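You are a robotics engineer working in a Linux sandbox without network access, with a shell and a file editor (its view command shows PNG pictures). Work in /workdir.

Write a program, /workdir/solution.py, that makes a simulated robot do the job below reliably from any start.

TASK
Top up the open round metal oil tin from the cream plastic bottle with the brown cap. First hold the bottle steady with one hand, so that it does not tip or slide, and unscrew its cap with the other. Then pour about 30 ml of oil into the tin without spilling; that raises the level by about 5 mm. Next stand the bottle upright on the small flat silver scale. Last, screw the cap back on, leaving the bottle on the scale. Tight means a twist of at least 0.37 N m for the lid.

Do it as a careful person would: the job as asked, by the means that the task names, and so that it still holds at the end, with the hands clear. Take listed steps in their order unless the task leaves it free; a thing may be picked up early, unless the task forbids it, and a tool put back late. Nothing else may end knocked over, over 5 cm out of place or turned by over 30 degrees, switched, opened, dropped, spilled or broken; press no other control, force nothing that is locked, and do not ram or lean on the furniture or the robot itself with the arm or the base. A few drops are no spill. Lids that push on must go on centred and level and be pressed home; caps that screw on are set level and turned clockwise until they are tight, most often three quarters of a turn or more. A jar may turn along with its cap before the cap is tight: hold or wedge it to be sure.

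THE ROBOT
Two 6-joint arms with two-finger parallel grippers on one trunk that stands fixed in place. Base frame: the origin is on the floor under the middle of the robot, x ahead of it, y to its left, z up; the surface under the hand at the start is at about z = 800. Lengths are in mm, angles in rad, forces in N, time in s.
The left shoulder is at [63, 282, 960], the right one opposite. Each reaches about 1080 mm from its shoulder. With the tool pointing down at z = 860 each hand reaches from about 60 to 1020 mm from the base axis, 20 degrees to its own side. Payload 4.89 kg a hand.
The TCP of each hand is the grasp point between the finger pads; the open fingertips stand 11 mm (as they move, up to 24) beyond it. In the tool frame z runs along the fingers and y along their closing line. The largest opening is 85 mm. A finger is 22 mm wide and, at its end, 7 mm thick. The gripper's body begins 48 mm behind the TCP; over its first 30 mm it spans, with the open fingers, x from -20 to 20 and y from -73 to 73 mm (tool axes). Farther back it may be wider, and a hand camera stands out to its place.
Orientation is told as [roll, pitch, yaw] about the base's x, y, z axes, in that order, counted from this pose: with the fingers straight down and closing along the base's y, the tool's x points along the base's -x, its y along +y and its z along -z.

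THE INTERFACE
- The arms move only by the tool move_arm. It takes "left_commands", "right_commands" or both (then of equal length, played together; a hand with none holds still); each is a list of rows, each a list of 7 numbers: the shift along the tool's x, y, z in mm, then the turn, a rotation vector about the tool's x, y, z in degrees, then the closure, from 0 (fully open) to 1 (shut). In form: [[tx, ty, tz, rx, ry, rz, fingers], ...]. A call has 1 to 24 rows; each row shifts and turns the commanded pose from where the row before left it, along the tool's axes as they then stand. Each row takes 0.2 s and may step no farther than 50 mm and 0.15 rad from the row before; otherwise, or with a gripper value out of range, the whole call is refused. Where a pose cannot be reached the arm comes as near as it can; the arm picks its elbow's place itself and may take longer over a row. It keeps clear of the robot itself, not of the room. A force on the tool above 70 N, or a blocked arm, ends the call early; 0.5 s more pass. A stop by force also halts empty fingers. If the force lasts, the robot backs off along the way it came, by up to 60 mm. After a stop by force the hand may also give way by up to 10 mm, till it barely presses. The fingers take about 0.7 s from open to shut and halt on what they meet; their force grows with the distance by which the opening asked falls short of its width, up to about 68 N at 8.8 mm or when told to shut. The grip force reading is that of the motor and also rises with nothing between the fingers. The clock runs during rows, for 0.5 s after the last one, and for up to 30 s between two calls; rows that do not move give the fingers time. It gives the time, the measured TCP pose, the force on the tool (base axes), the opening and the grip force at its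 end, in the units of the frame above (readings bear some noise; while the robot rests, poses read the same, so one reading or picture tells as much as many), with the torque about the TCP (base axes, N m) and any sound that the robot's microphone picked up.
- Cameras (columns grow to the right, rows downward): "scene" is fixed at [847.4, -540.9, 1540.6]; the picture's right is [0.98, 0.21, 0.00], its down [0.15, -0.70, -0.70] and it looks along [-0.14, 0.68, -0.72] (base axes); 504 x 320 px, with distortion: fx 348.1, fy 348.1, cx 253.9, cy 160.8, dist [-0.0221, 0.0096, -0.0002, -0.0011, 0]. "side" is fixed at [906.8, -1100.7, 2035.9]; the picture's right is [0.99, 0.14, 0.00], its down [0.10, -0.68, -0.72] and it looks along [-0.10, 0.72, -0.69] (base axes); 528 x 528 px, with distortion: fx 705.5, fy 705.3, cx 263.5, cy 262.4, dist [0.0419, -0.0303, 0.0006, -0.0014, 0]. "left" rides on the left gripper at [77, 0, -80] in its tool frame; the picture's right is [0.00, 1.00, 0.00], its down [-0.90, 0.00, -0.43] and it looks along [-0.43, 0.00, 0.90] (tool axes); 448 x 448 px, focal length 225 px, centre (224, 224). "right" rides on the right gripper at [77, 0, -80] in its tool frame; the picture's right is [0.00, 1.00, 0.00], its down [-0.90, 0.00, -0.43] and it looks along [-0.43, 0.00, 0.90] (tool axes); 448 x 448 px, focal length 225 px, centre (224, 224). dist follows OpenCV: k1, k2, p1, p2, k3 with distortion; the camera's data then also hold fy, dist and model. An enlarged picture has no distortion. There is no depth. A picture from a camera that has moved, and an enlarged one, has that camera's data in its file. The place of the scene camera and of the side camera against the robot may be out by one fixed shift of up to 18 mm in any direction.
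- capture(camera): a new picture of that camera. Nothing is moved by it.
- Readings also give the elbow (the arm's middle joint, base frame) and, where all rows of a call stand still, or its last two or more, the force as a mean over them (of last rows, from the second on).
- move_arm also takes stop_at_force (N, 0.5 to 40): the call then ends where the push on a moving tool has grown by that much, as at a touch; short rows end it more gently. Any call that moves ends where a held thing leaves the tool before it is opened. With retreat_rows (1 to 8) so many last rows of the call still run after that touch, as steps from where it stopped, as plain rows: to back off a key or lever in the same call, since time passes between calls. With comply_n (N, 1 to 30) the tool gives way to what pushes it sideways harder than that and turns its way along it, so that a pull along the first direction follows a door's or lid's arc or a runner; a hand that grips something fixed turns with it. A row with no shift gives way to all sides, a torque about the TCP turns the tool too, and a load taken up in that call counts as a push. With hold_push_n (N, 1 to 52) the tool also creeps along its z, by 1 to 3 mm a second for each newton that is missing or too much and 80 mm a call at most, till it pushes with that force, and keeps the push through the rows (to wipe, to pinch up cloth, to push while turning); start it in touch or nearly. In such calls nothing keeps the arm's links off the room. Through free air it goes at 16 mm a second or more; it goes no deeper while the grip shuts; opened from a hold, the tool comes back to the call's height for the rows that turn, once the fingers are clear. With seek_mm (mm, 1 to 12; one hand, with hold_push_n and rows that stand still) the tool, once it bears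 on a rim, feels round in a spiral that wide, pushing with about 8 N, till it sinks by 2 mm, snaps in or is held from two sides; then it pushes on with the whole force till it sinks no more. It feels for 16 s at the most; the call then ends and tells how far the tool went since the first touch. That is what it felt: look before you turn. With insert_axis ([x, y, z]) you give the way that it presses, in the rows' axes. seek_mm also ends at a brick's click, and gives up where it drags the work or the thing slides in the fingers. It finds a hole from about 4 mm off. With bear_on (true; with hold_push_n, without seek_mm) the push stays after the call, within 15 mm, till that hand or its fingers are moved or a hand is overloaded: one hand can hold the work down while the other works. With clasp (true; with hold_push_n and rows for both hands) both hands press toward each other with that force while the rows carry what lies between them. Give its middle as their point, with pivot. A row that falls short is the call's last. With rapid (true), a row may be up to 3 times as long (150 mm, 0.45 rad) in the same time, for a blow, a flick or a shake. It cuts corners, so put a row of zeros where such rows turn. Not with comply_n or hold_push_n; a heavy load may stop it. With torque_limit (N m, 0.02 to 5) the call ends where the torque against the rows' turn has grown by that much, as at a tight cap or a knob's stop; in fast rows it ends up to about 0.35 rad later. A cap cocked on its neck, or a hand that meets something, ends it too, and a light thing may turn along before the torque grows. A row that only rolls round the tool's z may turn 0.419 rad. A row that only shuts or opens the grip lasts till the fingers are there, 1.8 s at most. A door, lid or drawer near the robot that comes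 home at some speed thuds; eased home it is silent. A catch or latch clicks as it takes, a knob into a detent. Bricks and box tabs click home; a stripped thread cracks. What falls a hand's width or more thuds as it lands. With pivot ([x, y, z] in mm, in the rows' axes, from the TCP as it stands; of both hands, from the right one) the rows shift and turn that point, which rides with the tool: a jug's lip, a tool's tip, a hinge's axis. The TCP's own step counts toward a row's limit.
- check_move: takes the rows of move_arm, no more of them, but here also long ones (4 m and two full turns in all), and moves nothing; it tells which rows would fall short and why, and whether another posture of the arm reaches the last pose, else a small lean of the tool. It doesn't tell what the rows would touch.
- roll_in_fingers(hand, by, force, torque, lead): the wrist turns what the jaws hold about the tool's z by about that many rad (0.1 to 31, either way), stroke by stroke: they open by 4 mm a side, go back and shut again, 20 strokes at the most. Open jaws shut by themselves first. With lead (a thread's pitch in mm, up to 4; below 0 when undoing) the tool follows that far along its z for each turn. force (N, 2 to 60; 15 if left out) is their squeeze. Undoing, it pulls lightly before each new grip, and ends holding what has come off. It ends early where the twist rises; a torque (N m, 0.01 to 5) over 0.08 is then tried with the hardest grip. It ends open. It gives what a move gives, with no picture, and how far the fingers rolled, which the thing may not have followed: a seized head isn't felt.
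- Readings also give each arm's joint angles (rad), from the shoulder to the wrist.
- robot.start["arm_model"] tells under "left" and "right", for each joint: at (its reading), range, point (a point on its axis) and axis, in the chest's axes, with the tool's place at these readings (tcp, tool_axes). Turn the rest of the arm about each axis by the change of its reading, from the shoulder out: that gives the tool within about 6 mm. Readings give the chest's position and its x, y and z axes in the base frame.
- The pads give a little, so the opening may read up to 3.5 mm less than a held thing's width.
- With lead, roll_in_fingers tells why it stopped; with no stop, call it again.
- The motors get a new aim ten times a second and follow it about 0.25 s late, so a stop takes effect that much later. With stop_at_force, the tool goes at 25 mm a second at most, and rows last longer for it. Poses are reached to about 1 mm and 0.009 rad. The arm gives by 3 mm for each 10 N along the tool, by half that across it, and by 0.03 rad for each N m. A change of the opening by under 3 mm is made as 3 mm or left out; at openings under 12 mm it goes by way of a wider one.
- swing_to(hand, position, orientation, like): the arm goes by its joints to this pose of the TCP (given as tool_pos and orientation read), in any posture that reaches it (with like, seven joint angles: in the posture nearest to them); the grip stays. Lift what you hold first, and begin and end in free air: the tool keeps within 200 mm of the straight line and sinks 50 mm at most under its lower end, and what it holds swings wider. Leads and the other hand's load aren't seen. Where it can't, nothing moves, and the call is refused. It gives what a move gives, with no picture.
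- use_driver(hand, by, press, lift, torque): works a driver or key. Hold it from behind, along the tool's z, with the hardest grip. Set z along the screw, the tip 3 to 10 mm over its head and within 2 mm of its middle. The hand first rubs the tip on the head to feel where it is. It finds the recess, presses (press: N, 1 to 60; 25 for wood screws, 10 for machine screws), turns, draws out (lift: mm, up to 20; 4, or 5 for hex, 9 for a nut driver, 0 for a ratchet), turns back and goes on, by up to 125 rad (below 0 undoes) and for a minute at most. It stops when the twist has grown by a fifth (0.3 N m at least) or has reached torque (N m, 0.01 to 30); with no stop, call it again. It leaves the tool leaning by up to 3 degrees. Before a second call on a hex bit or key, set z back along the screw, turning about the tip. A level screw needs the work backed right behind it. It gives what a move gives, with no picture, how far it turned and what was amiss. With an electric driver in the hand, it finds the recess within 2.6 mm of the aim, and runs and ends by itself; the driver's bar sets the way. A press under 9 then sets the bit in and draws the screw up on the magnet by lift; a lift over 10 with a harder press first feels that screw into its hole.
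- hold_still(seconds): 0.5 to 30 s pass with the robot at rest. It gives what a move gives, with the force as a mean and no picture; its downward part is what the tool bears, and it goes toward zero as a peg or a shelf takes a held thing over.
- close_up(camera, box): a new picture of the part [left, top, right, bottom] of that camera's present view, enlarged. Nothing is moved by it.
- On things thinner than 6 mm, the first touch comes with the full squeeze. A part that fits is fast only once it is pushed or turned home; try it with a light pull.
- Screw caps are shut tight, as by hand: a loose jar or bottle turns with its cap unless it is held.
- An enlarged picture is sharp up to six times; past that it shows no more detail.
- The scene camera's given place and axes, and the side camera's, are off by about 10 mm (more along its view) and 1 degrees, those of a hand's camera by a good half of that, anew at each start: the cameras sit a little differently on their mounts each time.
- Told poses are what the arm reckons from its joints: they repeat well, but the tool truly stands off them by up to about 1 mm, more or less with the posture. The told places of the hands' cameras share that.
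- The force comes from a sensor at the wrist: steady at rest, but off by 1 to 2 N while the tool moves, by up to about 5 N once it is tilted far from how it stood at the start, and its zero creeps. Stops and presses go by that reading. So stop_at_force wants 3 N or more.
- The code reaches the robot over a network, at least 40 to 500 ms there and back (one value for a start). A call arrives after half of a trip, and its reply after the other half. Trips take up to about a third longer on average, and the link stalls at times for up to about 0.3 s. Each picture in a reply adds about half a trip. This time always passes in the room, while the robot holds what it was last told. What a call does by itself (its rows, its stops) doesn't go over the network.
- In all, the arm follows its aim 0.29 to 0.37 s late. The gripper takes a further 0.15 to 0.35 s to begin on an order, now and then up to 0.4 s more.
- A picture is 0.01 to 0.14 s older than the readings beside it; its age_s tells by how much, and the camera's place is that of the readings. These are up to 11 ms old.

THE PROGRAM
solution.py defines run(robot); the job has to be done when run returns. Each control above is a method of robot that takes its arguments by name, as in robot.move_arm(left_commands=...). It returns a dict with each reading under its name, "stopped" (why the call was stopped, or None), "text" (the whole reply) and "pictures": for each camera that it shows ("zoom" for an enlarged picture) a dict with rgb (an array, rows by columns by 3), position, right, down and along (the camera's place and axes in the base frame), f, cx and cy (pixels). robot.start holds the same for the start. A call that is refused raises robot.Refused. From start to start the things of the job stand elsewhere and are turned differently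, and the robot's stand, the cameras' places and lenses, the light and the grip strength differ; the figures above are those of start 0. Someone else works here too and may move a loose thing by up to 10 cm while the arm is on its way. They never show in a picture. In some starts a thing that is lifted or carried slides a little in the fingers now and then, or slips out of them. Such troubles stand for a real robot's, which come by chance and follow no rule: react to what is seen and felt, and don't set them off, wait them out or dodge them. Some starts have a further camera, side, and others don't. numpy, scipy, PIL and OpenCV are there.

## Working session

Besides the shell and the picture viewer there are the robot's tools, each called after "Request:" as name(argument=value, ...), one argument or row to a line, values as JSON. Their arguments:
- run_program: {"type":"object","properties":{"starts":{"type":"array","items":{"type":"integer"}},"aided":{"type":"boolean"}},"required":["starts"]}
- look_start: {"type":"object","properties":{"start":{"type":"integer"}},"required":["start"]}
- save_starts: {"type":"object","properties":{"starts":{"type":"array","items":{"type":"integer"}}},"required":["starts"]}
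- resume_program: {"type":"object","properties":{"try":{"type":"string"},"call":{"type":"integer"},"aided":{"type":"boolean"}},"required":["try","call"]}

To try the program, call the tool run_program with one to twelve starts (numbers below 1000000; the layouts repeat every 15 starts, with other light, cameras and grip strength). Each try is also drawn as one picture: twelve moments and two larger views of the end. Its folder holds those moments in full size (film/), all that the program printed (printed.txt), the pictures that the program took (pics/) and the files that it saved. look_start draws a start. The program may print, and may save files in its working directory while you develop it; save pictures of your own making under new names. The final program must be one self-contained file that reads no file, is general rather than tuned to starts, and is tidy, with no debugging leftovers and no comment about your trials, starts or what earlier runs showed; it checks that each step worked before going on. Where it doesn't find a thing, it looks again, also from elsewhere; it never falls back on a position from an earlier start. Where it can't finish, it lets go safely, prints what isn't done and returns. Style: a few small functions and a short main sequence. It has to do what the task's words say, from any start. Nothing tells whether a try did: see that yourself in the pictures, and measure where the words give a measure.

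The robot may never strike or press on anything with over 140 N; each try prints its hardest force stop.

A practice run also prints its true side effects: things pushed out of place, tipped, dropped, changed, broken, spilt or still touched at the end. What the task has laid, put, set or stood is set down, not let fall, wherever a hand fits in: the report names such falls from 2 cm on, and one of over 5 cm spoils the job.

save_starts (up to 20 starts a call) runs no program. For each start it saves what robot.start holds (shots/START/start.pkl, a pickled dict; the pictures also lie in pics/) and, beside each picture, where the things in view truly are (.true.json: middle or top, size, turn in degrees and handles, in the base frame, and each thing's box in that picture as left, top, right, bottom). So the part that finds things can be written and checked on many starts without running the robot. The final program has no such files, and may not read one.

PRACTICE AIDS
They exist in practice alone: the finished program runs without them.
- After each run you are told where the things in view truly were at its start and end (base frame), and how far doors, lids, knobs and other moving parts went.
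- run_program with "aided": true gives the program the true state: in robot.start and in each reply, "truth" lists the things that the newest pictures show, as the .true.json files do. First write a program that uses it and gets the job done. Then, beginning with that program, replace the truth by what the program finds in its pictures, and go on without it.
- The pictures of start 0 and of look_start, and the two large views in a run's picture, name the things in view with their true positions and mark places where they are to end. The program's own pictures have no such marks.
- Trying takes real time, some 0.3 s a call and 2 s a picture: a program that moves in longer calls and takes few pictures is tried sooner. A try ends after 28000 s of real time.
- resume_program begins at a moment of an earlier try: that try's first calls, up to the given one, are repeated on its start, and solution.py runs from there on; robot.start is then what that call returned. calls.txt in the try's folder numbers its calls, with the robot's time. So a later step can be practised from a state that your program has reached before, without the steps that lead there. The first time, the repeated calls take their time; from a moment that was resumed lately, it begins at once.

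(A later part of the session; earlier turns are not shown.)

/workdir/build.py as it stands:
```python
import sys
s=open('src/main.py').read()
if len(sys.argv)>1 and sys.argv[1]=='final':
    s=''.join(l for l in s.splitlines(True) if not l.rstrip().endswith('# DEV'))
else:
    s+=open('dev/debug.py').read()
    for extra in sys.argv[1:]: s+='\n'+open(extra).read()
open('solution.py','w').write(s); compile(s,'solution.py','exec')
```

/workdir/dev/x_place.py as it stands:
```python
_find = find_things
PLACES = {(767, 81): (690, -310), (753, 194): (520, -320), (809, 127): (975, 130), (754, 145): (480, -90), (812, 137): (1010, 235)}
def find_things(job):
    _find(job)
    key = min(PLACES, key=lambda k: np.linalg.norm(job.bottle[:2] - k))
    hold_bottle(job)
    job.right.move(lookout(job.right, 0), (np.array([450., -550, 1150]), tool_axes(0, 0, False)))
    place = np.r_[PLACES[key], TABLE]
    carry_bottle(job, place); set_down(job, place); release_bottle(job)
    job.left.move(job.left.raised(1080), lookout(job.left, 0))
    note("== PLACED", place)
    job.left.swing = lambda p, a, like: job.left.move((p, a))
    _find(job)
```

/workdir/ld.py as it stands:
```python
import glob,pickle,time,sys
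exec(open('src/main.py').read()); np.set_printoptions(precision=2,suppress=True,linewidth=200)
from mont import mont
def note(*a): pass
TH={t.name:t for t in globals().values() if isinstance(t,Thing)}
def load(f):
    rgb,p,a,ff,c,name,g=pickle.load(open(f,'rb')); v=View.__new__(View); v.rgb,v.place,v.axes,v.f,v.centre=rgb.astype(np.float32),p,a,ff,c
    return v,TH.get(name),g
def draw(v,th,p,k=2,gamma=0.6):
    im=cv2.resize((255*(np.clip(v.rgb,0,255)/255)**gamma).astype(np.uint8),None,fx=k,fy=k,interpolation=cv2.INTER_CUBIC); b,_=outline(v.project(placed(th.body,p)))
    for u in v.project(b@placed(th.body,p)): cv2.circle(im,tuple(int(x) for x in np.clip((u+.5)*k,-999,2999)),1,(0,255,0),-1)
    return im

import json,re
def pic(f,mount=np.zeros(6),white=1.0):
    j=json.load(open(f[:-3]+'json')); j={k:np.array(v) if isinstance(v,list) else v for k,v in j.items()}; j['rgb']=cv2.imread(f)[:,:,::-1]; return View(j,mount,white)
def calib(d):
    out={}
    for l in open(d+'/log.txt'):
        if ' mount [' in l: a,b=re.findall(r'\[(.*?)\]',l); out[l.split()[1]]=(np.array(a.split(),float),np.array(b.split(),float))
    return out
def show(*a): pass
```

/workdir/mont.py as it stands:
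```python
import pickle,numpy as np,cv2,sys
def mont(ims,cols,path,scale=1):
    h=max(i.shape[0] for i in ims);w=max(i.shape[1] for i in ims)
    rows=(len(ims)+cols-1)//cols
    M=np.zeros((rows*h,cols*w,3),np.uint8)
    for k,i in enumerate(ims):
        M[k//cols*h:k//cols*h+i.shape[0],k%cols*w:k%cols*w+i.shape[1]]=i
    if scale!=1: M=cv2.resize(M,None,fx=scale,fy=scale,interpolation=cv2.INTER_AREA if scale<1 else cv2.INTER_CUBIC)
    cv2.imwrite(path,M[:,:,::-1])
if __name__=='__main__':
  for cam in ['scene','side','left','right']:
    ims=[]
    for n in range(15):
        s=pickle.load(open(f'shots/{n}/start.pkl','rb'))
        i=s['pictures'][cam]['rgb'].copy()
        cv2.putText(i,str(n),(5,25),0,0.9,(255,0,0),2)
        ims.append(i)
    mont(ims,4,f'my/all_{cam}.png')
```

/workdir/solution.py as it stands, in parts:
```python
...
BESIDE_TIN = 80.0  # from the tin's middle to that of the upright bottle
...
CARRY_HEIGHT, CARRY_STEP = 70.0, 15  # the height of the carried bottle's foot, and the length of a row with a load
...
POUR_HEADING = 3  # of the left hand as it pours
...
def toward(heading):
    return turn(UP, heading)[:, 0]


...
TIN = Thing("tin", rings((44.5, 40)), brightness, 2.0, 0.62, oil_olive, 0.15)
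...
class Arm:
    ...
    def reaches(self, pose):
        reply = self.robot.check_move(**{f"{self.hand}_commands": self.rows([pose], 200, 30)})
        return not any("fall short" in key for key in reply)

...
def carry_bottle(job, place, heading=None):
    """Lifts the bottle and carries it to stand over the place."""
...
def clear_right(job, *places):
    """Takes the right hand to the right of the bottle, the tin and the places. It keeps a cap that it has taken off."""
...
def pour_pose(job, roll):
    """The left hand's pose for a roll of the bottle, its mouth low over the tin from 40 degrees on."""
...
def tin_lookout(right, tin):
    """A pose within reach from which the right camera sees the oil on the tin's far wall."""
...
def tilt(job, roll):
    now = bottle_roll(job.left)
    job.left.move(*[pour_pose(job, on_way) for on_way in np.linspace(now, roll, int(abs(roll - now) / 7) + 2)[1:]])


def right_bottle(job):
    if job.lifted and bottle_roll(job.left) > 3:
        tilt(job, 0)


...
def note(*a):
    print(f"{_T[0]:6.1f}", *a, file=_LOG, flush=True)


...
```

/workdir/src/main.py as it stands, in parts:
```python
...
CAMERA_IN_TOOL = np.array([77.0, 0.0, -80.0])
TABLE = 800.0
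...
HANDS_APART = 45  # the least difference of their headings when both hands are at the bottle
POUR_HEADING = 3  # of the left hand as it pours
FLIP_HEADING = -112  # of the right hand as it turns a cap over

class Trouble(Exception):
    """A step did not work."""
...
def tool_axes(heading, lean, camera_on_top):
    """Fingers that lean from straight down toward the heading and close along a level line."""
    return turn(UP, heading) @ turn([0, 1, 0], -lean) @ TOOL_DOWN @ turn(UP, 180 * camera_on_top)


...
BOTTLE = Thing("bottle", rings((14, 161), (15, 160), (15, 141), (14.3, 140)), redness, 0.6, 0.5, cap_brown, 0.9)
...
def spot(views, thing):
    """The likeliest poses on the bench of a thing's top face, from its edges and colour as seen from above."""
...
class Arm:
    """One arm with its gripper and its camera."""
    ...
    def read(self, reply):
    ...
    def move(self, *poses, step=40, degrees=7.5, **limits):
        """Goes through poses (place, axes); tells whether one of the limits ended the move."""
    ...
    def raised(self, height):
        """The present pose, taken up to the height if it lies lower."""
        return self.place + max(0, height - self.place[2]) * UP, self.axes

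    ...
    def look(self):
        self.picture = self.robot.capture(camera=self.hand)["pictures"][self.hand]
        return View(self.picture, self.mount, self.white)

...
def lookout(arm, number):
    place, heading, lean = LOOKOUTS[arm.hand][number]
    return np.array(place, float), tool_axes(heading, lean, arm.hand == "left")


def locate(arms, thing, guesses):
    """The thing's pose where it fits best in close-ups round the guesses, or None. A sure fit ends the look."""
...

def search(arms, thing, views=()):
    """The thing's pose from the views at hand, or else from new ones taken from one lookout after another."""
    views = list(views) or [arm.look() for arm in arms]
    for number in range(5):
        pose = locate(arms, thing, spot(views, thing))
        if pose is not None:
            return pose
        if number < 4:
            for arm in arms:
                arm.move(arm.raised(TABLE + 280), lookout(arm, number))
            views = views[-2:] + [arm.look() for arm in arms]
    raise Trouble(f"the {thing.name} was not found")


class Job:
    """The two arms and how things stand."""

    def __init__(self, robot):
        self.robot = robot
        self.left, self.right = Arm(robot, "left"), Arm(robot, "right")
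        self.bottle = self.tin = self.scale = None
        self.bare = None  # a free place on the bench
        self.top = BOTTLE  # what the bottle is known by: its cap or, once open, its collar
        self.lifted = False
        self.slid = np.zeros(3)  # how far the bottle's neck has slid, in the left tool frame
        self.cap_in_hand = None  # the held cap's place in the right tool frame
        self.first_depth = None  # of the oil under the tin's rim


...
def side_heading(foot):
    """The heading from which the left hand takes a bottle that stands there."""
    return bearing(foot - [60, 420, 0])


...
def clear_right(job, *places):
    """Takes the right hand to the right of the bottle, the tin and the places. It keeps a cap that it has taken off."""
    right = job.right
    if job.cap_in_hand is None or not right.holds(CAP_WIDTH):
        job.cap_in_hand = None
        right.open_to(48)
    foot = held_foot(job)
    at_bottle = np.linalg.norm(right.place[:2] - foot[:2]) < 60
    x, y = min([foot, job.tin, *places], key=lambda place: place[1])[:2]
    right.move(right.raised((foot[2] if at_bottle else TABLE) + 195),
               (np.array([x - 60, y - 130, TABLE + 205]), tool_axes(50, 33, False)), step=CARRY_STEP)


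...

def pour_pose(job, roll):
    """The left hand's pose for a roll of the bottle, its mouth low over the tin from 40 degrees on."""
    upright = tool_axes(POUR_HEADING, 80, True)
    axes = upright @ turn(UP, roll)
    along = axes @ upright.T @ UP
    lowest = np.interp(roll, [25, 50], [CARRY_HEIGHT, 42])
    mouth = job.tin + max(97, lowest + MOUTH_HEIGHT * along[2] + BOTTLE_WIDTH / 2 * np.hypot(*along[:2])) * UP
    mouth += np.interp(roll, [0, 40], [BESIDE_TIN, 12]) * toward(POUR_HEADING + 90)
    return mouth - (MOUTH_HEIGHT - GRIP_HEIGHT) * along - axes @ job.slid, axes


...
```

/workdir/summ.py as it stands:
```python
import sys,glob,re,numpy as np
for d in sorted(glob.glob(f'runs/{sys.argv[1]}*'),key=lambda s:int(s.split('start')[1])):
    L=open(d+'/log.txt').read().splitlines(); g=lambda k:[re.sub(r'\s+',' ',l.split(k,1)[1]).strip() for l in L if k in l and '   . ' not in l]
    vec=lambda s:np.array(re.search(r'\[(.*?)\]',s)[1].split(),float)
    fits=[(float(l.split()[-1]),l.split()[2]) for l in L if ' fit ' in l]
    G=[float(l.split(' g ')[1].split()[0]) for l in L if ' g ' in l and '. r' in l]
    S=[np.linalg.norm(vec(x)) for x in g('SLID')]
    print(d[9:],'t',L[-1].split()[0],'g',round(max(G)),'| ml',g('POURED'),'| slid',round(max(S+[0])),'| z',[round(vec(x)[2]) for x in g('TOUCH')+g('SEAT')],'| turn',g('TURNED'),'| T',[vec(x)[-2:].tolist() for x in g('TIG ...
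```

Request:
run_program(
  starts=[61,62,64,58,60],
  aided=true,
)

```text
start 61: the program ran to its end; ended at 403 s after 319 calls; force stops 0; side effects: none; picture: runs/037_start61/film.png
truly, at the start (base frame, mm): bottle of rust guard oil middle [767.0, 81.0, 879.0], turned 151.0 degrees; open oil tin middle [954.0, 126.0, 820.0], turned -102.0 degrees; small parts scale pan top [903.0, -100.0, 818.0], turned -90.0 degrees; cleaning sponge middle [590.0, -180.0, 816.0]; steel parts tray middle [500.0, 145.0, 817.0], turned -90.0 degrees; lid middle [767.0, 81.0, 953.0], turned 151.0 degrees; round boring tool bit middle [567.0, -15.0, 806.0], turned -90.0 degrees; round boring tool bit middle [477.0, -15.0, 806.0], turned -90.0 degrees; spanner middle [743.0, -120.0, 804.0], turned -89.0 degrees; small parts scale tare button middle [799.0, -155.0, 819.0], slid to -0.0 (shut 0.0, open 2.0)
truly, at the end (base frame, mm): bottle of rust guard oil middle [895.0, -95.0, 897.0], turned 150.0 degrees; open oil tin middle [954.0, 126.0, 820.0], turned -102.0 degrees; small parts scale pan top [903.0, -100.0, 818.0], turned -90.0 degrees; lid middle [895.0, -95.0, 972.0], turned -173.0 degrees; small parts scale tare button middle [799.0, -155.0, 819.0], slid to -0.0 (shut 0.0, open 2.0); small parts scale middle [885.0, -100.0, 809.0], turned -90.0 degrees; spanner middle [743.0, -120.0, 804.0], turned -89.0 degrees; cleaning sponge middle [590.0, -180.0, 816.0]; round boring tool bit middle [567.0, -15.0, 806.0], turned -90.0 degrees; nozzle of the short torch neck middle [760.0, -483.0, 809.0], turned -148.0 degrees; oiling brush middle [550.0, -500.0, 808.0], turned -90.0 degrees; nozzle of the long torch neck middle [746.0, -510.0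, 809.0], turned -128.0 degrees; round boring tool bit middle [477.0, -15.0, 806.0], turned -90.0 degrees; short torch neck middle [793.0, -501.0, 809.0], turned -148.0 degrees; steel parts tray middle [500.0, 145.0, 817.0], turned -90.0 degrees; bag of torch necks and nozzles middle [814.0, -511.0, 805.0]
truly, parts that move: small parts scale tare button slides from 0 (shut) to 2 (open) mm: -0 at the start, -0 to -0 on the way, -0 at the end; bearing ring of the feed bracket turns from 0 (shut) to 360 (open) degrees: 0 at the start, 0 to 0 on the way, 0 at the end; wing nut of the short-handled threaded sleeve turns from -1440 (shut) to 7743 (open) degrees: -0.3 at the start, -0.3 to -0.3 on the way, -0.3 at the end; lead screw turns from 0 (shut) to -24840 (open) degrees: -0 at the start, -0 to -0 on the way, -0 at the end

start 62: the program ran to its end; ended at 146 s after 90 calls; force stops 0; side effects: none; picture: runs/037_start62/film.png
truly, at the start (base frame, mm): bottle of rust guard oil middle [753.0, 194.0, 879.0], turned 131.0 degrees; open oil tin middle [870.0, 76.0, 820.0], turned 76.0 degrees; small parts scale pan top [903.0, -100.0, 818.0], turned -90.0 degrees; lid middle [753.0, 194.0, 953.0], turned 131.0 degrees; cleaning sponge middle [590.0, -180.0, 816.0]; round boring tool bit middle [567.0, -15.0, 806.0], turned -90.0 degrees; round boring tool bit middle [477.0, -15.0, 806.0], turned -90.0 degrees; spanner middle [743.0, -120.0, 804.0], turned -89.0 degrees; small parts scale tare button middle [799.0, -155.0, 819.0], slid to -0.0 (shut 0.0, open 2.0); steel parts tray middle [500.0, 145.0, 817.0], turned -90.0 degrees; small parts scale middle [885.0, -100.0, 809.0], turned -90.0 degrees
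truly, at the end (base frame, mm): bottle of rust guard oil middle [519.0, -319.0, 879.0], turned 91.0 degrees; open oil tin middle [870.0, 76.0, 820.0], turned 76.0 degrees; small parts scale pan top [903.0, -100.0, 818.0], turned -90.0 degrees; lid middle [519.0, -319.0, 953.0], turned 91.0 degrees; oiling brush middle [550.0, -500.0, 808.0], turned -90.0 degrees; round boring tool bit middle [567.0, -15.0, 806.0], turned -90.0 degrees; steel parts tray middle [500.0, 145.0, 817.0], turned -90.0 degrees; spanner middle [743.0, -120.0, 804.0], turned -89.0 degrees; cleaning sponge middle [590.0, -180.0, 816.0]; nozzle of the long torch neck middle [746.0, -510.0, 809.0], turned -128.0 degrees; round boring tool bit middle [477.0, -15.0, 806.0], turned -90.0 degrees; nozzle of the short torch neck middle [760.0, -483.0, 809.0], turned -148.0 degrees; small parts scale tare button middle [799.0, -155.0, 819.0], slid to -0.0 (shut 0.0, open 2.0); small parts scale middle [885.0, -100.0, 809.0], turned -90.0 degrees; spare gas nozzle middle [765.0, -597.0, 808.0], turned -90.0 degrees; short torch neck middle [793.0, -501.0, 809.0], turned -148.0 degrees
truly, parts that move: small parts scale tare button slides from 0 (shut) to 2 (open) mm: -0 at the start, -0 to -0 on the way, -0 at the end
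Stopped: the bottle was not found. Not done: hold_bottle, unscrew_cap, pour_oil, stand_on_scale, screw_cap_on, let_go.

start 64: the program ran to its end; ended at 384 s after 336 calls; force stops 0; side effects: none; picture: runs/037_start64/film.png
truly, at the start (base frame, mm): bottle of rust guard oil middle [809.0, 127.0, 879.0], turned 141.0 degrees; open oil tin middle [813.0, 241.0, 820.0], turned 85.0 degrees; small parts scale pan top [903.0, -100.0, 818.0], turned -90.0 degrees; steel parts tray middle [500.0, 145.0, 817.0], turned -90.0 degrees; cleaning sponge middle [590.0, -180.0, 816.0]; lid middle [809.0, 127.0, 953.0], turned 141.0 degrees; round boring tool bit middle [567.0, -15.0, 806.0], turned -90.0 degrees; round boring tool bit middle [477.0, -15.0, 806.0], turned -90.0 degrees; spanner middle [743.0, -120.0, 804.0], turned -89.0 degrees
truly, at the end (base frame, mm): bottle of rust guard oil middle [897.0, -96.0, 897.0], turned 132.0 degrees; open oil tin middle [813.0, 241.0, 820.0], turned 85.0 degrees; small parts scale pan top [903.0, -100.0, 818.0], turned -90.0 degrees; lid middle [897.0, -96.0, 972.0], turned 168.0 degrees; small parts scale tare button middle [799.0, -155.0, 819.0], slid to -0.0 (shut 0.0, open 2.0); small parts scale middle [885.0, -100.0, 809.0], turned -90.0 degrees; spanner middle [743.0, -120.0, 804.0], turned -89.0 degrees; cleaning sponge middle [590.0, -180.0, 816.0]; round boring tool bit middle [567.0, -15.0, 806.0], turned -90.0 degrees; nozzle of the short torch neck middle [760.0, -483.0, 809.0], turned -148.0 degrees; oiling brush middle [550.0, -500.0, 808.0], turned -90.0 degrees; nozzle of the long torch neck middle [746.0, -510.0, 809.0], turned -128.0 degrees; round boring tool bit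 middle [477.0, -15.0, 806.0], turned -90.0 degrees; short torch neck middle [793.0, -501.0, 809.0], turned -148.0 degrees; bag of torch necks and nozzles middle [814.0, -511.0, 805.0]; steel parts tray middle [500.0, 145.0, 817.0], turned -90.0 degrees
truly, parts that move: small parts scale tare button slides from 0 (shut) to 2 (open) mm: -0 at the start, -0 to -0 on the way, -0 at the end; bearing ring of the feed bracket turns from 0 (shut) to 360 (open) degrees: 0 at the start, 0 to 0 on the way, 0 at the end; lead screw turns from 0 (shut) to -24840 (open) degrees: -0 at the start, -0 to -0 on the way, -0 at the end; wing nut of the short-handled threaded sleeve turns from -1440 (shut) to 7743 (open) degrees: -0.3 at the start, -0.3 to -0.3 on the way, -0.3 at the end

start 58: the program ran to its end; ended at 347 s after 326 calls; force stops 0; side effects: none; picture: runs/037_start58/film.png
truly, at the start (base frame, mm): bottle of rust guard oil middle [754.0, 145.0, 879.0], turned -68.0 degrees; open oil tin middle [950.0, 159.0, 820.0], turned -72.0 degrees; small parts scale pan top [903.0, -100.0, 818.0], turned -90.0 degrees; lid middle [754.0, 145.0, 953.0], turned -68.0 degrees; cleaning sponge middle [590.0, -180.0, 816.0]; round boring tool bit middle [567.0, -15.0, 806.0], turned -90.0 degrees; round boring tool bit middle [477.0, -15.0, 806.0], turned -90.0 degrees; spanner middle [743.0, -120.0, 804.0], turned -89.0 degrees; steel parts tray middle [500.0, 145.0, 817.0], turned -90.0 degrees; small parts scale tare button middle [799.0, -155.0, 819.0], slid to -0.0 (shut 0.0, open 2.0)
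truly, at the end (base frame, mm): bottle of rust guard oil middle [894.0, -94.0, 897.0], turned -78.0 degrees; open oil tin middle [950.0, 159.0, 820.0], turned -72.0 degrees; small parts scale pan top [903.0, -100.0, 818.0], turned -90.0 degrees; lid middle [894.0, -94.0, 972.0], turned -39.0 degrees; small parts scale tare button middle [799.0, -155.0, 819.0], slid to -0.0 (shut 0.0, open 2.0); small parts scale middle [885.0, -100.0, 809.0], turned -90.0 degrees; spanner middle [743.0, -120.0, 804.0], turned -89.0 degrees; cleaning sponge middle [590.0, -180.0, 816.0]; round boring tool bit middle [567.0, -15.0, 806.0], turned -90.0 degrees; nozzle of the short torch neck middle [760.0, -482.0, 809.0], turned -148.0 degrees; oiling brush middle [550.0, -500.0, 808.0], turned -90.0 degrees; round boring tool bit middle [477.0, -15.0, 806.0], turned -90.0 degrees; short torch neck middle [793.0, -501.0, 809.0], turned -148.0 degrees; steel parts tray middle [500.0, 145.0, 817.0], turned -90.0 degrees; bag of torch necks and nozzles middle [814.0, -511.0, 805.0]; long torch neck middle [794.0, -527.0, 809.0], turned -128.0 degrees
truly, parts that move: small parts scale tare button slides from 0 (shut) to 2 (open) mm: -0 at the start, -0 to -0 on the way, -0 at the end; lead screw turns from 0 (shut) to -24840 (open) degrees: -0 at the start, -0 to -0 on the way, -0 at the end; bearing ring of the feed bracket turns from 0 (shut) to 360 (open) degrees: 0 at the start, 0 to 0 on the way, 0 at the end; wing nut of the short-handled threaded sleeve turns from -1440 (shut) to 7743 (open) degrees: -0.3 at the start, -0.3 to -0.3 on the way, -0.3 at the end; left link of the drive unit turns from 0 (shut) to 100 (open) degrees: -0 at the start, -0 to -0 on the way, -0 at the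 end

start 60: the program ran to its end; ended at 404 s after 318 calls; force stops 0; side effects: none; picture: runs/037_start60/film.png
truly, at the start (base frame, mm): bottle of rust guard oil middle [812.0, 137.0, 879.0], turned 17.0 degrees; open oil tin middle [977.0, 118.0, 820.0], turned 131.0 degrees; small parts scale pan top [953.0, -100.0, 818.0], turned -90.0 degrees; cleaning sponge middle [640.0, -180.0, 816.0]; round boring tool bit middle [527.0, -15.0, 806.0], turned -90.0 degrees; steel parts tray middle [550.0, 145.0, 817.0], turned -90.0 degrees; round boring tool bit middle [617.0, -15.0, 806.0], turned -90.0 degrees; lid middle [812.0, 137.0, 953.0], turned 17.0 degrees; spanner middle [793.0, -120.0, 804.0], turned -89.0 degrees; small parts scale tare button middle [849.0, -155.0, 819.0], slid to -0.0 (shut 0.0, open 2.0); oiling brush middle [600.0, -500.0, 808.0], turned -90.0 degrees
truly, at the end (base frame, mm): bottle of rust guard oil middle [949.0, -96.0, 897.0], turned 13.0 degrees; open oil tin middle [977.0, 118.0, 820.0], turned 131.0 degrees; small parts scale pan top [953.0, -100.0, 818.0], turned -90.0 degrees; lid middle [949.0, -96.0, 972.0], turned 27.0 degrees; small parts scale tare button middle [849.0, -155.0, 819.0], slid to -0.0 (shut 0.0, open 2.0); small parts scale middle [935.0, -100.0, 809.0], turned -90.0 degrees; spanner middle [793.0, -120.0, 804.0], turned -89.0 degrees; cleaning sponge middle [640.0, -180.0, 816.0]; round boring tool bit middle [617.0, -15.0, 806.0], turned -90.0 degrees; oiling brush middle [600.0, -500.0, 808.0], turned -90.0 degrees; nozzle of the short torch neck middle [810.0, -483.0, 809.0], turned -148.0 degrees; round boring tool bit middle [527.0, -15.0, 806.0], turned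 -90.0 degrees; nozzle of the long torch neck middle [796.0, -510.0, 809.0], turned -128.0 degrees; steel parts tray middle [550.0, 145.0, 817.0], turned -90.0 degrees; short torch neck middle [843.0, -501.0, 809.0], turned -148.0 degrees; feed bracket with lead screw middle [1024.0, -396.0, 845.0], turned 10.0 degrees
truly, parts that move: small parts scale tare button slides from 0 (shut) to 2 (open) mm: -0 at the start, -0 to -0 on the way, -0 at the end; bearing ring of the feed bracket turns from 0 (shut) to 360 (open) degrees: 0 at the start, 0 to 0 on the way, 0 at the end; lead screw turns from 0 (shut) to -24840 (open) degrees: -0 at the start, -0 to -0 on the way, -0 at the end; wing nut of the short-handled threaded sleeve turns from -1440 (shut) to 7743 (open) degrees: -0.3 at the start, -0.3 to -0.3 on the way, -0.3 at the end
```

```bash
cd /workdir && grep -v "   \. " runs/037_start62/log.txt | sed -n '/PLACED/,$p' | cut -c1-110 | head -50; python - <<'EOF'
import glob,cv2
from mont import mont
fs=sorted(glob.glob('runs/037_start62/pics/*_right.png'))[5:9]+sorted(glob.glob('runs/037_start62/pics/*_left.png'))[-4:]
mont([cv2.imread(f)[:,:,::-1] for f in fs],4,'my/a.png',0.7)
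EOF
```

```text
  88.2 == PLACED [ 520. -320.  800.]
 110.3 left mount [-0.41 -3.39 -7.55  0.21 -0.35  0.17] [1.01 1.   0.98]
 110.3 right mount [ 0.28 -0.2  11.99  0.02 -0.15 -0.32] [1.06 1.   0.93]
 110.3    spot bottle [1030.   197.5  800. ] 0 0.01
 110.3    spot bottle [ 882.5 -130.   800. ] 0 0.009
 110.3    spot bottle [852.5 -37.5 800. ] 0 0.007
 117.9    spot bottle [ 517.5 -310.   800. ] 0 0.022
 117.9    spot bottle [852.5 -40.  800. ] 0 0.014
 117.9    spot bottle [ 760.  -232.5  800. ] 0 0.011
 124.8    spot bottle [1025.  195.  800.] 0 0.014
 124.8    spot bottle [ 882.5 -130.   800. ] 0 0.01
 124.8    spot bottle [850. -40. 800.] 0 0.009
 130.5    spot bottle [1022.5  195.   800. ] 0 0.015
 130.5    spot bottle [ 880. -130.  800.] 0 0.012
 130.5    spot bottle [1035.  200.  800.] 0 0.011
 137.0    spot bottle [ 517.5 -310.   800. ] 0 0.021
 137.0    spot bottle [787.5  82.5 800. ] 0 0.012
 137.0    spot bottle [ 847.5 -132.5  800. ] 0 0.01
 137.0 TROUBLE the bottle was not found
```

View /workdir/my/a.png

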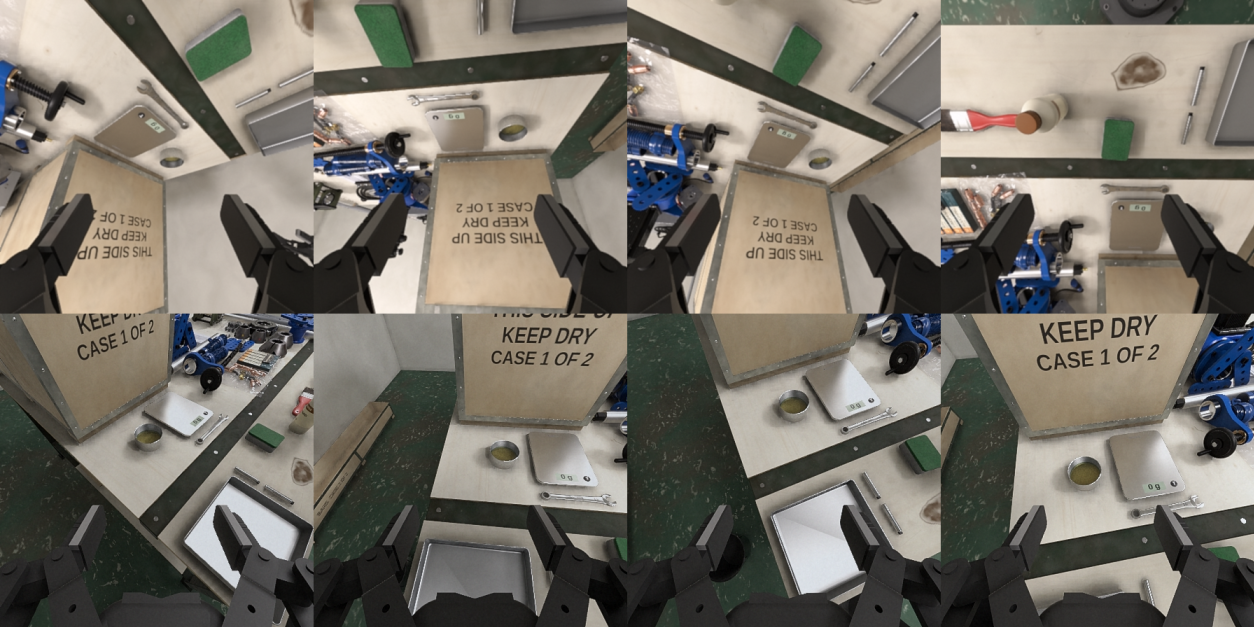

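```bash
cd /workdir && python - <<'EOF'
s=open('src/main.py').read()
i=s.index('def search(arms, thing, views=()):'); j=s.index('class Job:')
s=s[:i]+'''def search(arms, thing, views=()):
    """The thing's pose from the views at hand, or else from new ones: from here, then from lookout after lookout."""
    if views and (pose := locate(arms, thing, spot(views, thing))) is not None:
        return pose
    for number, arm in product((None, 0, 1, 2, 3), arms):
        if number is not None:
            arm.move(arm.raised(TABLE + 280), lookout(arm, number))
        if (pose := locate((arm,), thing, spot([arm.look()], thing))) is not None:
            return pose
    raise Trouble(f"the {thing.name} was not found")


'''+s[j:]
open('src/main.py','w').write(s)
EOF
cat > t43.py <<'EOF'
exec(open('ld.py').read())
for d in sorted(glob.glob('runs/033*')+glob.glob('runs/037*')):
    c=calib(d); L=open(d+'/log.txt').read()
    if 'PLACED' in L: true=np.array(re.search(r'PLACED \[(.*?)\]',L)[1].split(),float)
    else: true=np.array(re.findall(r"left bottle \[(.*?)\]",L.split('== unscrew')[0])[-1].split(),float)
    out=[]
    for hand in ('left','right'):
        fs=sorted(glob.glob(d+f'/pics/*_{hand}.png'))[1:]
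        vs=[pic(f,*c[hand]) for f in fs]
        for n in range(4):
            p,a=lookout(type('A',(),{'hand':hand}),n); cam=p+a@CAMERA_IN_TOOL
            cand=[v for v in vs if np.linalg.norm(v.place-cam)<30]
            v=cand[-1] if 'PLACED' in L and n>0 else (cand[1] if 'PLACED' in L and len(cand)>1 else cand[0])
            e=[np.linalg.norm(s[:2]-true[:2]) for s in spot([v],BOTTLE)]
            out.append(next((str(k) for k,x in enumerate(e) if x<20),'-')+f'/{len(e)}')
    print(d[5:],true[:2].round(),' '.join(out))
EOF
python t43.py
```

```text
033_start55 [824.  36.] 1/3 0/3 1/3 0/3 1/3 0/3 1/3 -/3
033_start56 [757.  86.] 0/3 0/3 0/3 0/3 2/3 0/3 1/3 -/3
033_start57 [766. 200.] 0/3 0/3 0/3 0/3 -/3 0/3 1/3 -/3
033_start58 [754. 145.] 0/3 0/3 0/3 0/3 2/3 0/3 1/3 -/3
033_start59 [694. 245.] 0/3 0/3 0/3 -/3 -/3 -/2 1/3 -/3
033_start60 [812. 137.] 1/3 0/3 0/3 0/3 2/3 0/3 1/3 -/3
033_start61 [767.  80.] 1/3 0/3 0/3 0/3 1/3 0/3 1/3 -/3
033_start62 [753. 194.] 0/3 0/3 0/3 0/3 -/3 0/3 1/3 -/2
033_start63 [ 620. -145.] -/3 -/3 -/0 -/0 0/3 0/3 0/3 0/3
033_start64 [809. 127.] 0/3 0/3 0/3 0/3 1/3 1/3 2/3 -/3
033_start65 [789.  54.] 1/3 1/3 1/3 0/3 2/3 1/3 0/3 -/3
033_start66 [797.  58.] 1/3 0/3 1/3 0/3 1/3 0/3 1/3 -/3
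037_start58 [480. -90.] -/3 -/3 -/2 -/3 -/0 -/1 0/3 0/3
037_start60 [1010.  235.] 0/3 0/3 0/3 0/3 1/3 0/3 1/3 -/3
037_start61 [ 690. -310.] -/3 -/2 -/2 -/3 0/3 -/3 1/3 1/3
037_start62 [ 520. -320.] -/3 -/3 -/2 -/3 -/0 -/2 -/2 0/3
037_start64 [975. 130.] 1/3 0/3 0/3 0/3 1/3 1/3 1/3 -/3
```

```bash
cd /workdir && cat > dev/x_tins.py <<'EOF'
_pour = pour_oil
def pour_oil(job):
    real = job.tin
    for p in [(620, -94), (690, -310), (520, -320), (500, -80), (660, 30), (660, 230), (1010, 235), (1010, 60), (780, -300)]:
        job.tin = np.r_[p, TABLE]
        try:
            clear_right(job)
            carry_bottle(job, job.tin + BESIDE_TIN * toward(POUR_HEADING + 90), POUR_HEADING)
            job.right.move(tin_lookout(job.right, job.tin), step=CARRY_STEP)
            tilt(job, 70)
            ok = [job.left.reaches(pour_pose(job, r)) for r in (85, 100)]
            right_bottle(job)
            note("== TIN", p, "ok", ok)
        except Trouble as t:
            note("== TIN", p, "FAILED", t, job.left.place, job.right.place)
            right_bottle(job)
    job.tin = real
    clear_right(job)
    _pour(job)
EOF
python build.py dev/x_place.py; cp solution.py my/sol_place.py; python build.py dev/x_tins.py
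```

```text
(no output)
```

Request:
run_program(
  starts=[61],
  aided=true,
)

```text
start 61: the program ran to its end; ended at 673 s after 512 calls; force stops 0; side effects: none; picture: runs/038_start61/film.png
truly, at the start (base frame, mm): bottle of rust guard oil middle [767.0, 81.0, 879.0], turned 151.0 degrees; open oil tin middle [954.0, 126.0, 820.0], turned -102.0 degrees; small parts scale pan top [903.0, -100.0, 818.0], turned -90.0 degrees; cleaning sponge middle [590.0, -180.0, 816.0]; steel parts tray middle [500.0, 145.0, 817.0], turned -90.0 degrees; lid middle [767.0, 81.0, 953.0], turned 151.0 degrees; round boring tool bit middle [567.0, -15.0, 806.0], turned -90.0 degrees; round boring tool bit middle [477.0, -15.0, 806.0], turned -90.0 degrees; spanner middle [743.0, -120.0, 804.0], turned -89.0 degrees; small parts scale tare button middle [799.0, -155.0, 819.0], slid to -0.0 (shut 0.0, open 2.0)
truly, at the end (base frame, mm): bottle of rust guard oil middle [889.0, -91.0, 897.0], turned 133.0 degrees; open oil tin middle [954.0, 126.0, 820.0], turned -102.0 degrees; small parts scale pan top [903.0, -100.0, 818.0], turned -90.0 degrees; lid middle [889.0, -91.0, 972.0], turned -179.0 degrees; small parts scale tare button middle [799.0, -155.0, 819.0], slid to -0.0 (shut 0.0, open 2.0); small parts scale middle [885.0, -100.0, 809.0], turned -90.0 degrees; spanner middle [743.0, -120.0, 804.0], turned -89.0 degrees; cleaning sponge middle [590.0, -180.0, 816.0]; round boring tool bit middle [567.0, -15.0, 806.0], turned -90.0 degrees; nozzle of the short torch neck middle [760.0, -483.0, 809.0], turned -148.0 degrees; oiling brush middle [550.0, -500.0, 808.0], turned -90.0 degrees; nozzle of the long torch neck middle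 [746.0, -510.0, 809.0], turned -128.0 degrees; round boring tool bit middle [477.0, -15.0, 806.0], turned -90.0 degrees; short torch neck middle [793.0, -501.0, 809.0], turned -148.0 degrees; steel parts tray middle [500.0, 145.0, 817.0], turned -90.0 degrees; bag of torch necks and nozzles middle [814.0, -511.0, 805.0]
truly, parts that move: small parts scale tare button slides from 0 (shut) to 2 (open) mm: -0 at the start, -0 to -0 on the way, -0 at the end; bearing ring of the feed bracket turns from 0 (shut) to 360 (open) degrees: 0 at the start, 0 to 0 on the way, 0 at the end; wing nut of the short-handled threaded sleeve turns from -1440 (shut) to 7743 (open) degrees: -0.3 at the start, -0.3 to -0.3 on the way, -0.3 at the end; left link of the drive unit turns from 0 (shut) to 100 (open) degrees: -0 at the start, -0 to -0 on the way, -0 at the end; lead screw turns from 0 (shut) to -24840 (open) degrees: -0 at the start, -0 to -0 on the way, -0 at the end
In pour_oil: the left hand does not reach its aim.
```

```bash
cd /workdir && grep "== TIN\|AGAIN" runs/038_start61/log.txt | cut -c1-190; python summ.py 038 | cut -c1-200;  grep -B4 -A3 "AGAIN" runs/038_start61/log.txt | cut -c1-330
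```

```text
 143.4 == TIN (620, -94) ok [True, True]
 164.2 == TIN (690, -310) ok [True, True]
 177.4 == TIN (520, -320) FAILED the left hand does not reach its aim [ 518.3 -240.9  954.1] [ 442.4 -420.5  989.9]
 197.6 == TIN (500, -80) ok [True, True]
 216.3 == TIN (660, 30) ok [True, True]
 235.3 == TIN (660, 230) ok [True, True]
 243.2 == TIN (1010, 235) FAILED the right hand does not reach its aim [656.  309.3 952.8] [ 927.1  105.6 1003.3]
 262.0 == TIN (1010, 60) FAILED the left hand does not reach its aim [1012.4  135.7  907.7] [931.2 -39.5 990.7]
 264.9 AGAIN the left hand does not reach its aim
 297.2 == TIN (620, -94) ok [True, True]
 318.8 == TIN (690, -310) ok [True, True]
 332.1 == TIN (520, -320) FAILED the left hand does not reach its aim [ 518.3 -242.1  954.7] [ 442.4 -420.3  989.6]
 353.6 == TIN (500, -80) ok [True, True]
 372.3 == TIN (660, 30) ok [True, True]
 392.1 == TIN (660, 230) ok [True, True]
 400.1 == TIN (1010, 235) FAILED the right hand does not reach its aim [657.1 309.9 953.3] [ 928.7  104.8 1004.4]
 423.1 == TIN (1010, 60) ok [True, True]
 443.1 == TIN (780, -300) FAILED the left hand does not reach its aim [ 794.6 -188.2  953.4] [ 720.2 -430.  1004.6]
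start61 t 671.4 g 67 | ml ['30.2 90'] | slid 1 | z [14, 5] | turn ['256'] | T [[0.55, 0.58]] | low [(0.0, '19'), (0.0, '20'), (0.0, '23'), (0.0, '24'), (0.0, '30'), (0.0, '31'), (0.0, '34'), (0.0, '35
 259.1       . r [931.2 -39.5 990.7] F [-0.2  1.1  2.2] T [-0.24  0.04 -0.06] w 29.7 g 66.2  
 262.0       . l [1012.4  135.7  907.7] F [-32.3  -0.5  14. ] T [-0.05 -0.57  0.68] w 53.7 g 64.9  
 262.0 == TIN (1010, 60) FAILED the left hand does not reach its aim [1012.4  135.7  907.7] [931.2 -39.5 990.7]
 264.9       . l [1014.4  139.7  945.8] F [-11.4  -3.5   0.2] T [ 0.09 -0.02 -0.11] w 53.7 g 64.9  
 264.9 AGAIN the left hand does not reach its aim
 266.0       . r [931.9 -39.9 990.2] F [-0.42  1.1   2.1 ] T [-0.24  0.02 -0.08] w 29.7 g 66.7  
 267.7       . r [ 949.4  -69.7 1004.5] F [-0.2  1.   1.9] T [-0.23  0.06 -0.06] w 29.7 g 67.0  
 268.8       . l [1014.4  139.9  945.7] F [-11.71  -2.67  -0.05] T [ 0.06  0.03 -0.09] w 53.7 g 64.5  
```

```bash
cd /workdir && python - <<'EOF'
s=open('src/main.py').read()
def rep(a,b):
    global s
    assert s.count(a)==1,(s.count(a),a); s=s.replace(a,b)
rep('POUR_HEADING = 3  # of the left hand as it pours\n','')
rep('''def pour_pose(job, roll):''','''def pour_heading(tin):
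    """The left hand's heading as it pours: about straight ahead, or to the right for a tin far to the right."""
    return min(3, side_heading(tin) + 30)


def pour_pose(job, roll):''')
rep('''    upright = tool_axes(POUR_HEADING, 80, True)
''','''    heading = pour_heading(job.tin)
    upright = tool_axes(heading, 80, True)
''')
rep('[BESIDE_TIN, 12]) * toward(POUR_HEADING + 90)','[BESIDE_TIN, 12]) * toward(heading + 90)')
rep('''        carry_bottle(job, job.tin + BESIDE_TIN * toward(POUR_HEADING + 90), POUR_HEADING)
''','''        heading = pour_heading(job.tin)
        carry_bottle(job, job.tin + BESIDE_TIN * toward(heading + 90), heading)
''')
rep('''               (np.array([x - 60, y - 130, TABLE + 205]), tool_axes(50, 33, False)), step=CARRY_STEP)''',
'''               (np.array([min(x - 60, 900), min(y - 130, 0), TABLE + 205]), tool_axes(50, 33, False)), step=CARRY_STEP)''')
open('src/main.py','w').write(s)
x=open('dev/x_tins.py').read().replace('POUR_HEADING','pour_heading(job.tin)').replace('[(620, -94), (690, -310), (520, -320), (500, -80), (660, 30), (660, 230), (1010, 235), (1010, 60), (780, -300)]','[(1005, 245), (1005, 60), (670, -94), (740, -310), (570, -320), (530, -80), (830, -300), (950, -270)]')
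open('dev/x_tins.py','w').write(x)
EOF
python build.py dev/x_tins.py
```

```text
(no output)
```

Request:
run_program(
  starts=[60],
  aided=true,
)

```text
start 60: the program ran to its end; ended at 486 s after 363 calls; force stops 0; side effects: none; picture: runs/039_start60/film.png
truly, at the start (base frame, mm): bottle of rust guard oil middle [812.0, 137.0, 879.0], turned 17.0 degrees; open oil tin middle [977.0, 118.0, 820.0], turned 131.0 degrees; small parts scale pan top [953.0, -100.0, 818.0], turned -90.0 degrees; cleaning sponge middle [640.0, -180.0, 816.0]; round boring tool bit middle [527.0, -15.0, 806.0], turned -90.0 degrees; steel parts tray middle [550.0, 145.0, 817.0], turned -90.0 degrees; round boring tool bit middle [617.0, -15.0, 806.0], turned -90.0 degrees; lid middle [812.0, 137.0, 953.0], turned 17.0 degrees; spanner middle [793.0, -120.0, 804.0], turned -89.0 degrees; small parts scale tare button middle [849.0, -155.0, 819.0], slid to -0.0 (shut 0.0, open 2.0); oiling brush middle [600.0, -500.0, 808.0], turned -90.0 degrees
truly, at the end (base frame, mm): bottle of rust guard oil middle [949.0, -97.0, 897.0], turned 12.0 degrees; open oil tin middle [977.0, 118.0, 820.0], turned 131.0 degrees; small parts scale pan top [953.0, -100.0, 818.0], turned -90.0 degrees; lid middle [949.0, -97.0, 972.0], turned 32.0 degrees; small parts scale tare button middle [849.0, -155.0, 819.0], slid to -0.0 (shut 0.0, open 2.0); small parts scale middle [935.0, -100.0, 809.0], turned -90.0 degrees; spanner middle [793.0, -120.0, 804.0], turned -89.0 degrees; cleaning sponge middle [640.0, -180.0, 816.0]; round boring tool bit middle [617.0, -15.0, 806.0], turned -90.0 degrees; oiling brush middle [600.0, -500.0, 808.0], turned -90.0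 degrees; nozzle of the short torch neck middle [810.0, -483.0, 809.0], turned -148.0 degrees; round boring tool bit middle [527.0, -15.0, 806.0], turned -90.0 degrees; nozzle of the long torch neck middle [796.0, -510.0, 809.0], turned -128.0 degrees; steel parts tray middle [550.0, 145.0, 817.0], turned -90.0 degrees; short torch neck middle [843.0, -501.0, 809.0], turned -148.0 degrees; feed bracket with lead screw middle [1024.0, -396.0, 845.0], turned 10.0 degrees
truly, parts that move: small parts scale tare button slides from 0 (shut) to 2 (open) mm: -0 at the start, -0 to -0 on the way, -0 at the end; bearing ring of the feed bracket turns from 0 (shut) to 360 (open) degrees: 0 at the start, 0 to 0 on the way, 0 at the end; lead screw turns from 0 (shut) to -24840 (open) degrees: -0 at the start, -0 to -0 on the way, -0 at the end; wing nut of the short-handled threaded sleeve turns from -1440 (shut) to 7743 (open) degrees: -0.3 at the start, -0.3 to -0.3 on the way, -0.3 at the end
```

```bash
cd /workdir && grep "== TIN\|AGAIN" runs/039_start60/log.txt | cut -c1-190; python summ.py 039 | cut -c1-130; awk '/\. [lr] /{gsub(/[\[\]]/," "); f=sqrt($8*$8+$9*$9+$10*$10); if(f>14 && $1>115 && $1<300) print $1,$3,$4,$5,$6,f}' runs/039_start60/log.txt | head
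```

```text
 140.1 == TIN (1005, 245) ok [True, True]
 159.3 == TIN (1005, 60) ok [True, True]
 183.5 == TIN (670, -94) ok [True, True]
 203.9 == TIN (740, -310) ok [True, True]
 221.9 == TIN (570, -320) ok [True, True]
 242.1 == TIN (530, -80) ok [True, True]
 259.8 == TIN (830, -300) FAILED the left hand does not reach its aim [ 841.3 -214.4  952.3] [ 770.7 -429.7 1004.3]
 267.3 == TIN (950, -270) FAILED the left hand does not reach its aim [ 843.  -213.   953.3] [ 889.1 -399.8 1004.3]
start60 t 485.5 g 80 | ml ['29.7 89'] | slid 2 | z [4, 4] | turn ['254'] | T [[0.55, 0.59]] | low []  
```

```bash
cd /workdir && python build.py dev/x_place.py
```

```text
(no output)
```

Request:
run_program(
  starts=[62],
  aided=true,
)

```text
start 62: the program ran to its end; ended at 471 s after 329 calls; force stops 0; side effects: none; picture: runs/040_start62/film.png
truly, at the start (base frame, mm): bottle of rust guard oil middle [753.0, 194.0, 879.0], turned 131.0 degrees; open oil tin middle [870.0, 76.0, 820.0], turned 76.0 degrees; small parts scale pan top [903.0, -100.0, 818.0], turned -90.0 degrees; lid middle [753.0, 194.0, 953.0], turned 131.0 degrees; cleaning sponge middle [590.0, -180.0, 816.0]; round boring tool bit middle [567.0, -15.0, 806.0], turned -90.0 degrees; round boring tool bit middle [477.0, -15.0, 806.0], turned -90.0 degrees; spanner middle [743.0, -120.0, 804.0], turned -89.0 degrees; small parts scale tare button middle [799.0, -155.0, 819.0], slid to -0.0 (shut 0.0, open 2.0); steel parts tray middle [500.0, 145.0, 817.0], turned -90.0 degrees; small parts scale middle [885.0, -100.0, 809.0], turned -90.0 degrees
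truly, at the end (base frame, mm): bottle of rust guard oil middle [897.0, -96.0, 897.0], turned 118.0 degrees; open oil tin middle [870.0, 76.0, 820.0], turned 76.0 degrees; small parts scale pan top [903.0, -100.0, 818.0], turned -90.0 degrees; lid middle [897.0, -96.0, 972.0], turned 154.0 degrees; small parts scale tare button middle [799.0, -155.0, 819.0], slid to -0.0 (shut 0.0, open 2.0); small parts scale middle [885.0, -100.0, 809.0], turned -90.0 degrees; spanner middle [743.0, -120.0, 804.0], turned -89.0 degrees; cleaning sponge middle [590.0, -180.0, 816.0]; round boring tool bit middle [567.0, -15.0, 806.0], turned -90.0 degrees; nozzle of the short torch neck middle [760.0, -483.0, 809.0], turned -148.0 degrees; oiling brush middle [550.0, -500.0, 808.0], turned -90.0 degrees; nozzle of the long torch neck middle [746.0, -510.0, 809.0], turned -128.0 degrees; round boring tool bit middle [477.0, -15.0, 806.0], turned -90.0 degrees; short torch neck middle [793.0, -501.0, 809.0], turned -148.0 degrees; steel parts tray middle [500.0, 145.0, 817.0], turned -90.0 degrees; bag of torch necks and nozzles middle [814.0, -511.0, 805.0]
truly, parts that move: small parts scale tare button slides from 0 (shut) to 2 (open) mm: -0 at the start, -0 to -0 on the way, -0 at the end; bearing ring of the feed bracket turns from 0 (shut) to 360 (open) degrees: 0 at the start, 0 to 0 on the way, 0 at the end; lead screw turns from 0 (shut) to -24840 (open) degrees: -0 at the start, -0 to -0 on the way, -0 at the end; wing nut of the short-handled threaded sleeve turns from -1440 (shut) to 7743 (open) degrees: -0.3 at the start, -0.3 to -0.3 on the way, -0.3 at the end
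```

```bash
cd /workdir && cp src/main.py src/main_v7.py && cat > dev/x_drop2.py <<'EOF'
_move, _find = Arm.move, find_things
ST = {"n": 0}
WHEN = {(824, 36): 1, (756, 87): 2, (766, 200): 3, (754, 145): 4, (694, 245): 5, (620, -144): 1, (797, 58): 2}
def find_things(job):
    _find(job); ST["job"] = job
    ST["at"] = WHEN[min(WHEN, key=lambda k: np.linalg.norm(job.bottle[:2] - k))]
def move(self, *poses, **kw):
    job = ST.get("job")
    if job and self is job.right and job.cap_in_hand is not None and kw.get("step") == CARRY_STEP:
        ST["n"] += 1
        if ST["n"] == ST["at"]:
            rows = self.rows(poses, CARRY_STEP, 7.5)[:24]
            k = max(1, int(len(rows) * 0.6)); rows = rows[:k + 2]
            for r in rows[max(0, k - 2):]: r[6] = 0.55
            self.read(self.robot.move_arm(right_commands=rows)); _move(self, *[(self.place, self.axes)] * 5)
            note("== DROP", self.place)
            raise Trouble("injected drop")
    return _move(self, *poses, **kw)
Arm.move = move
EOF
python build.py dev/x_drop2.py
```

```text
(no output)
```

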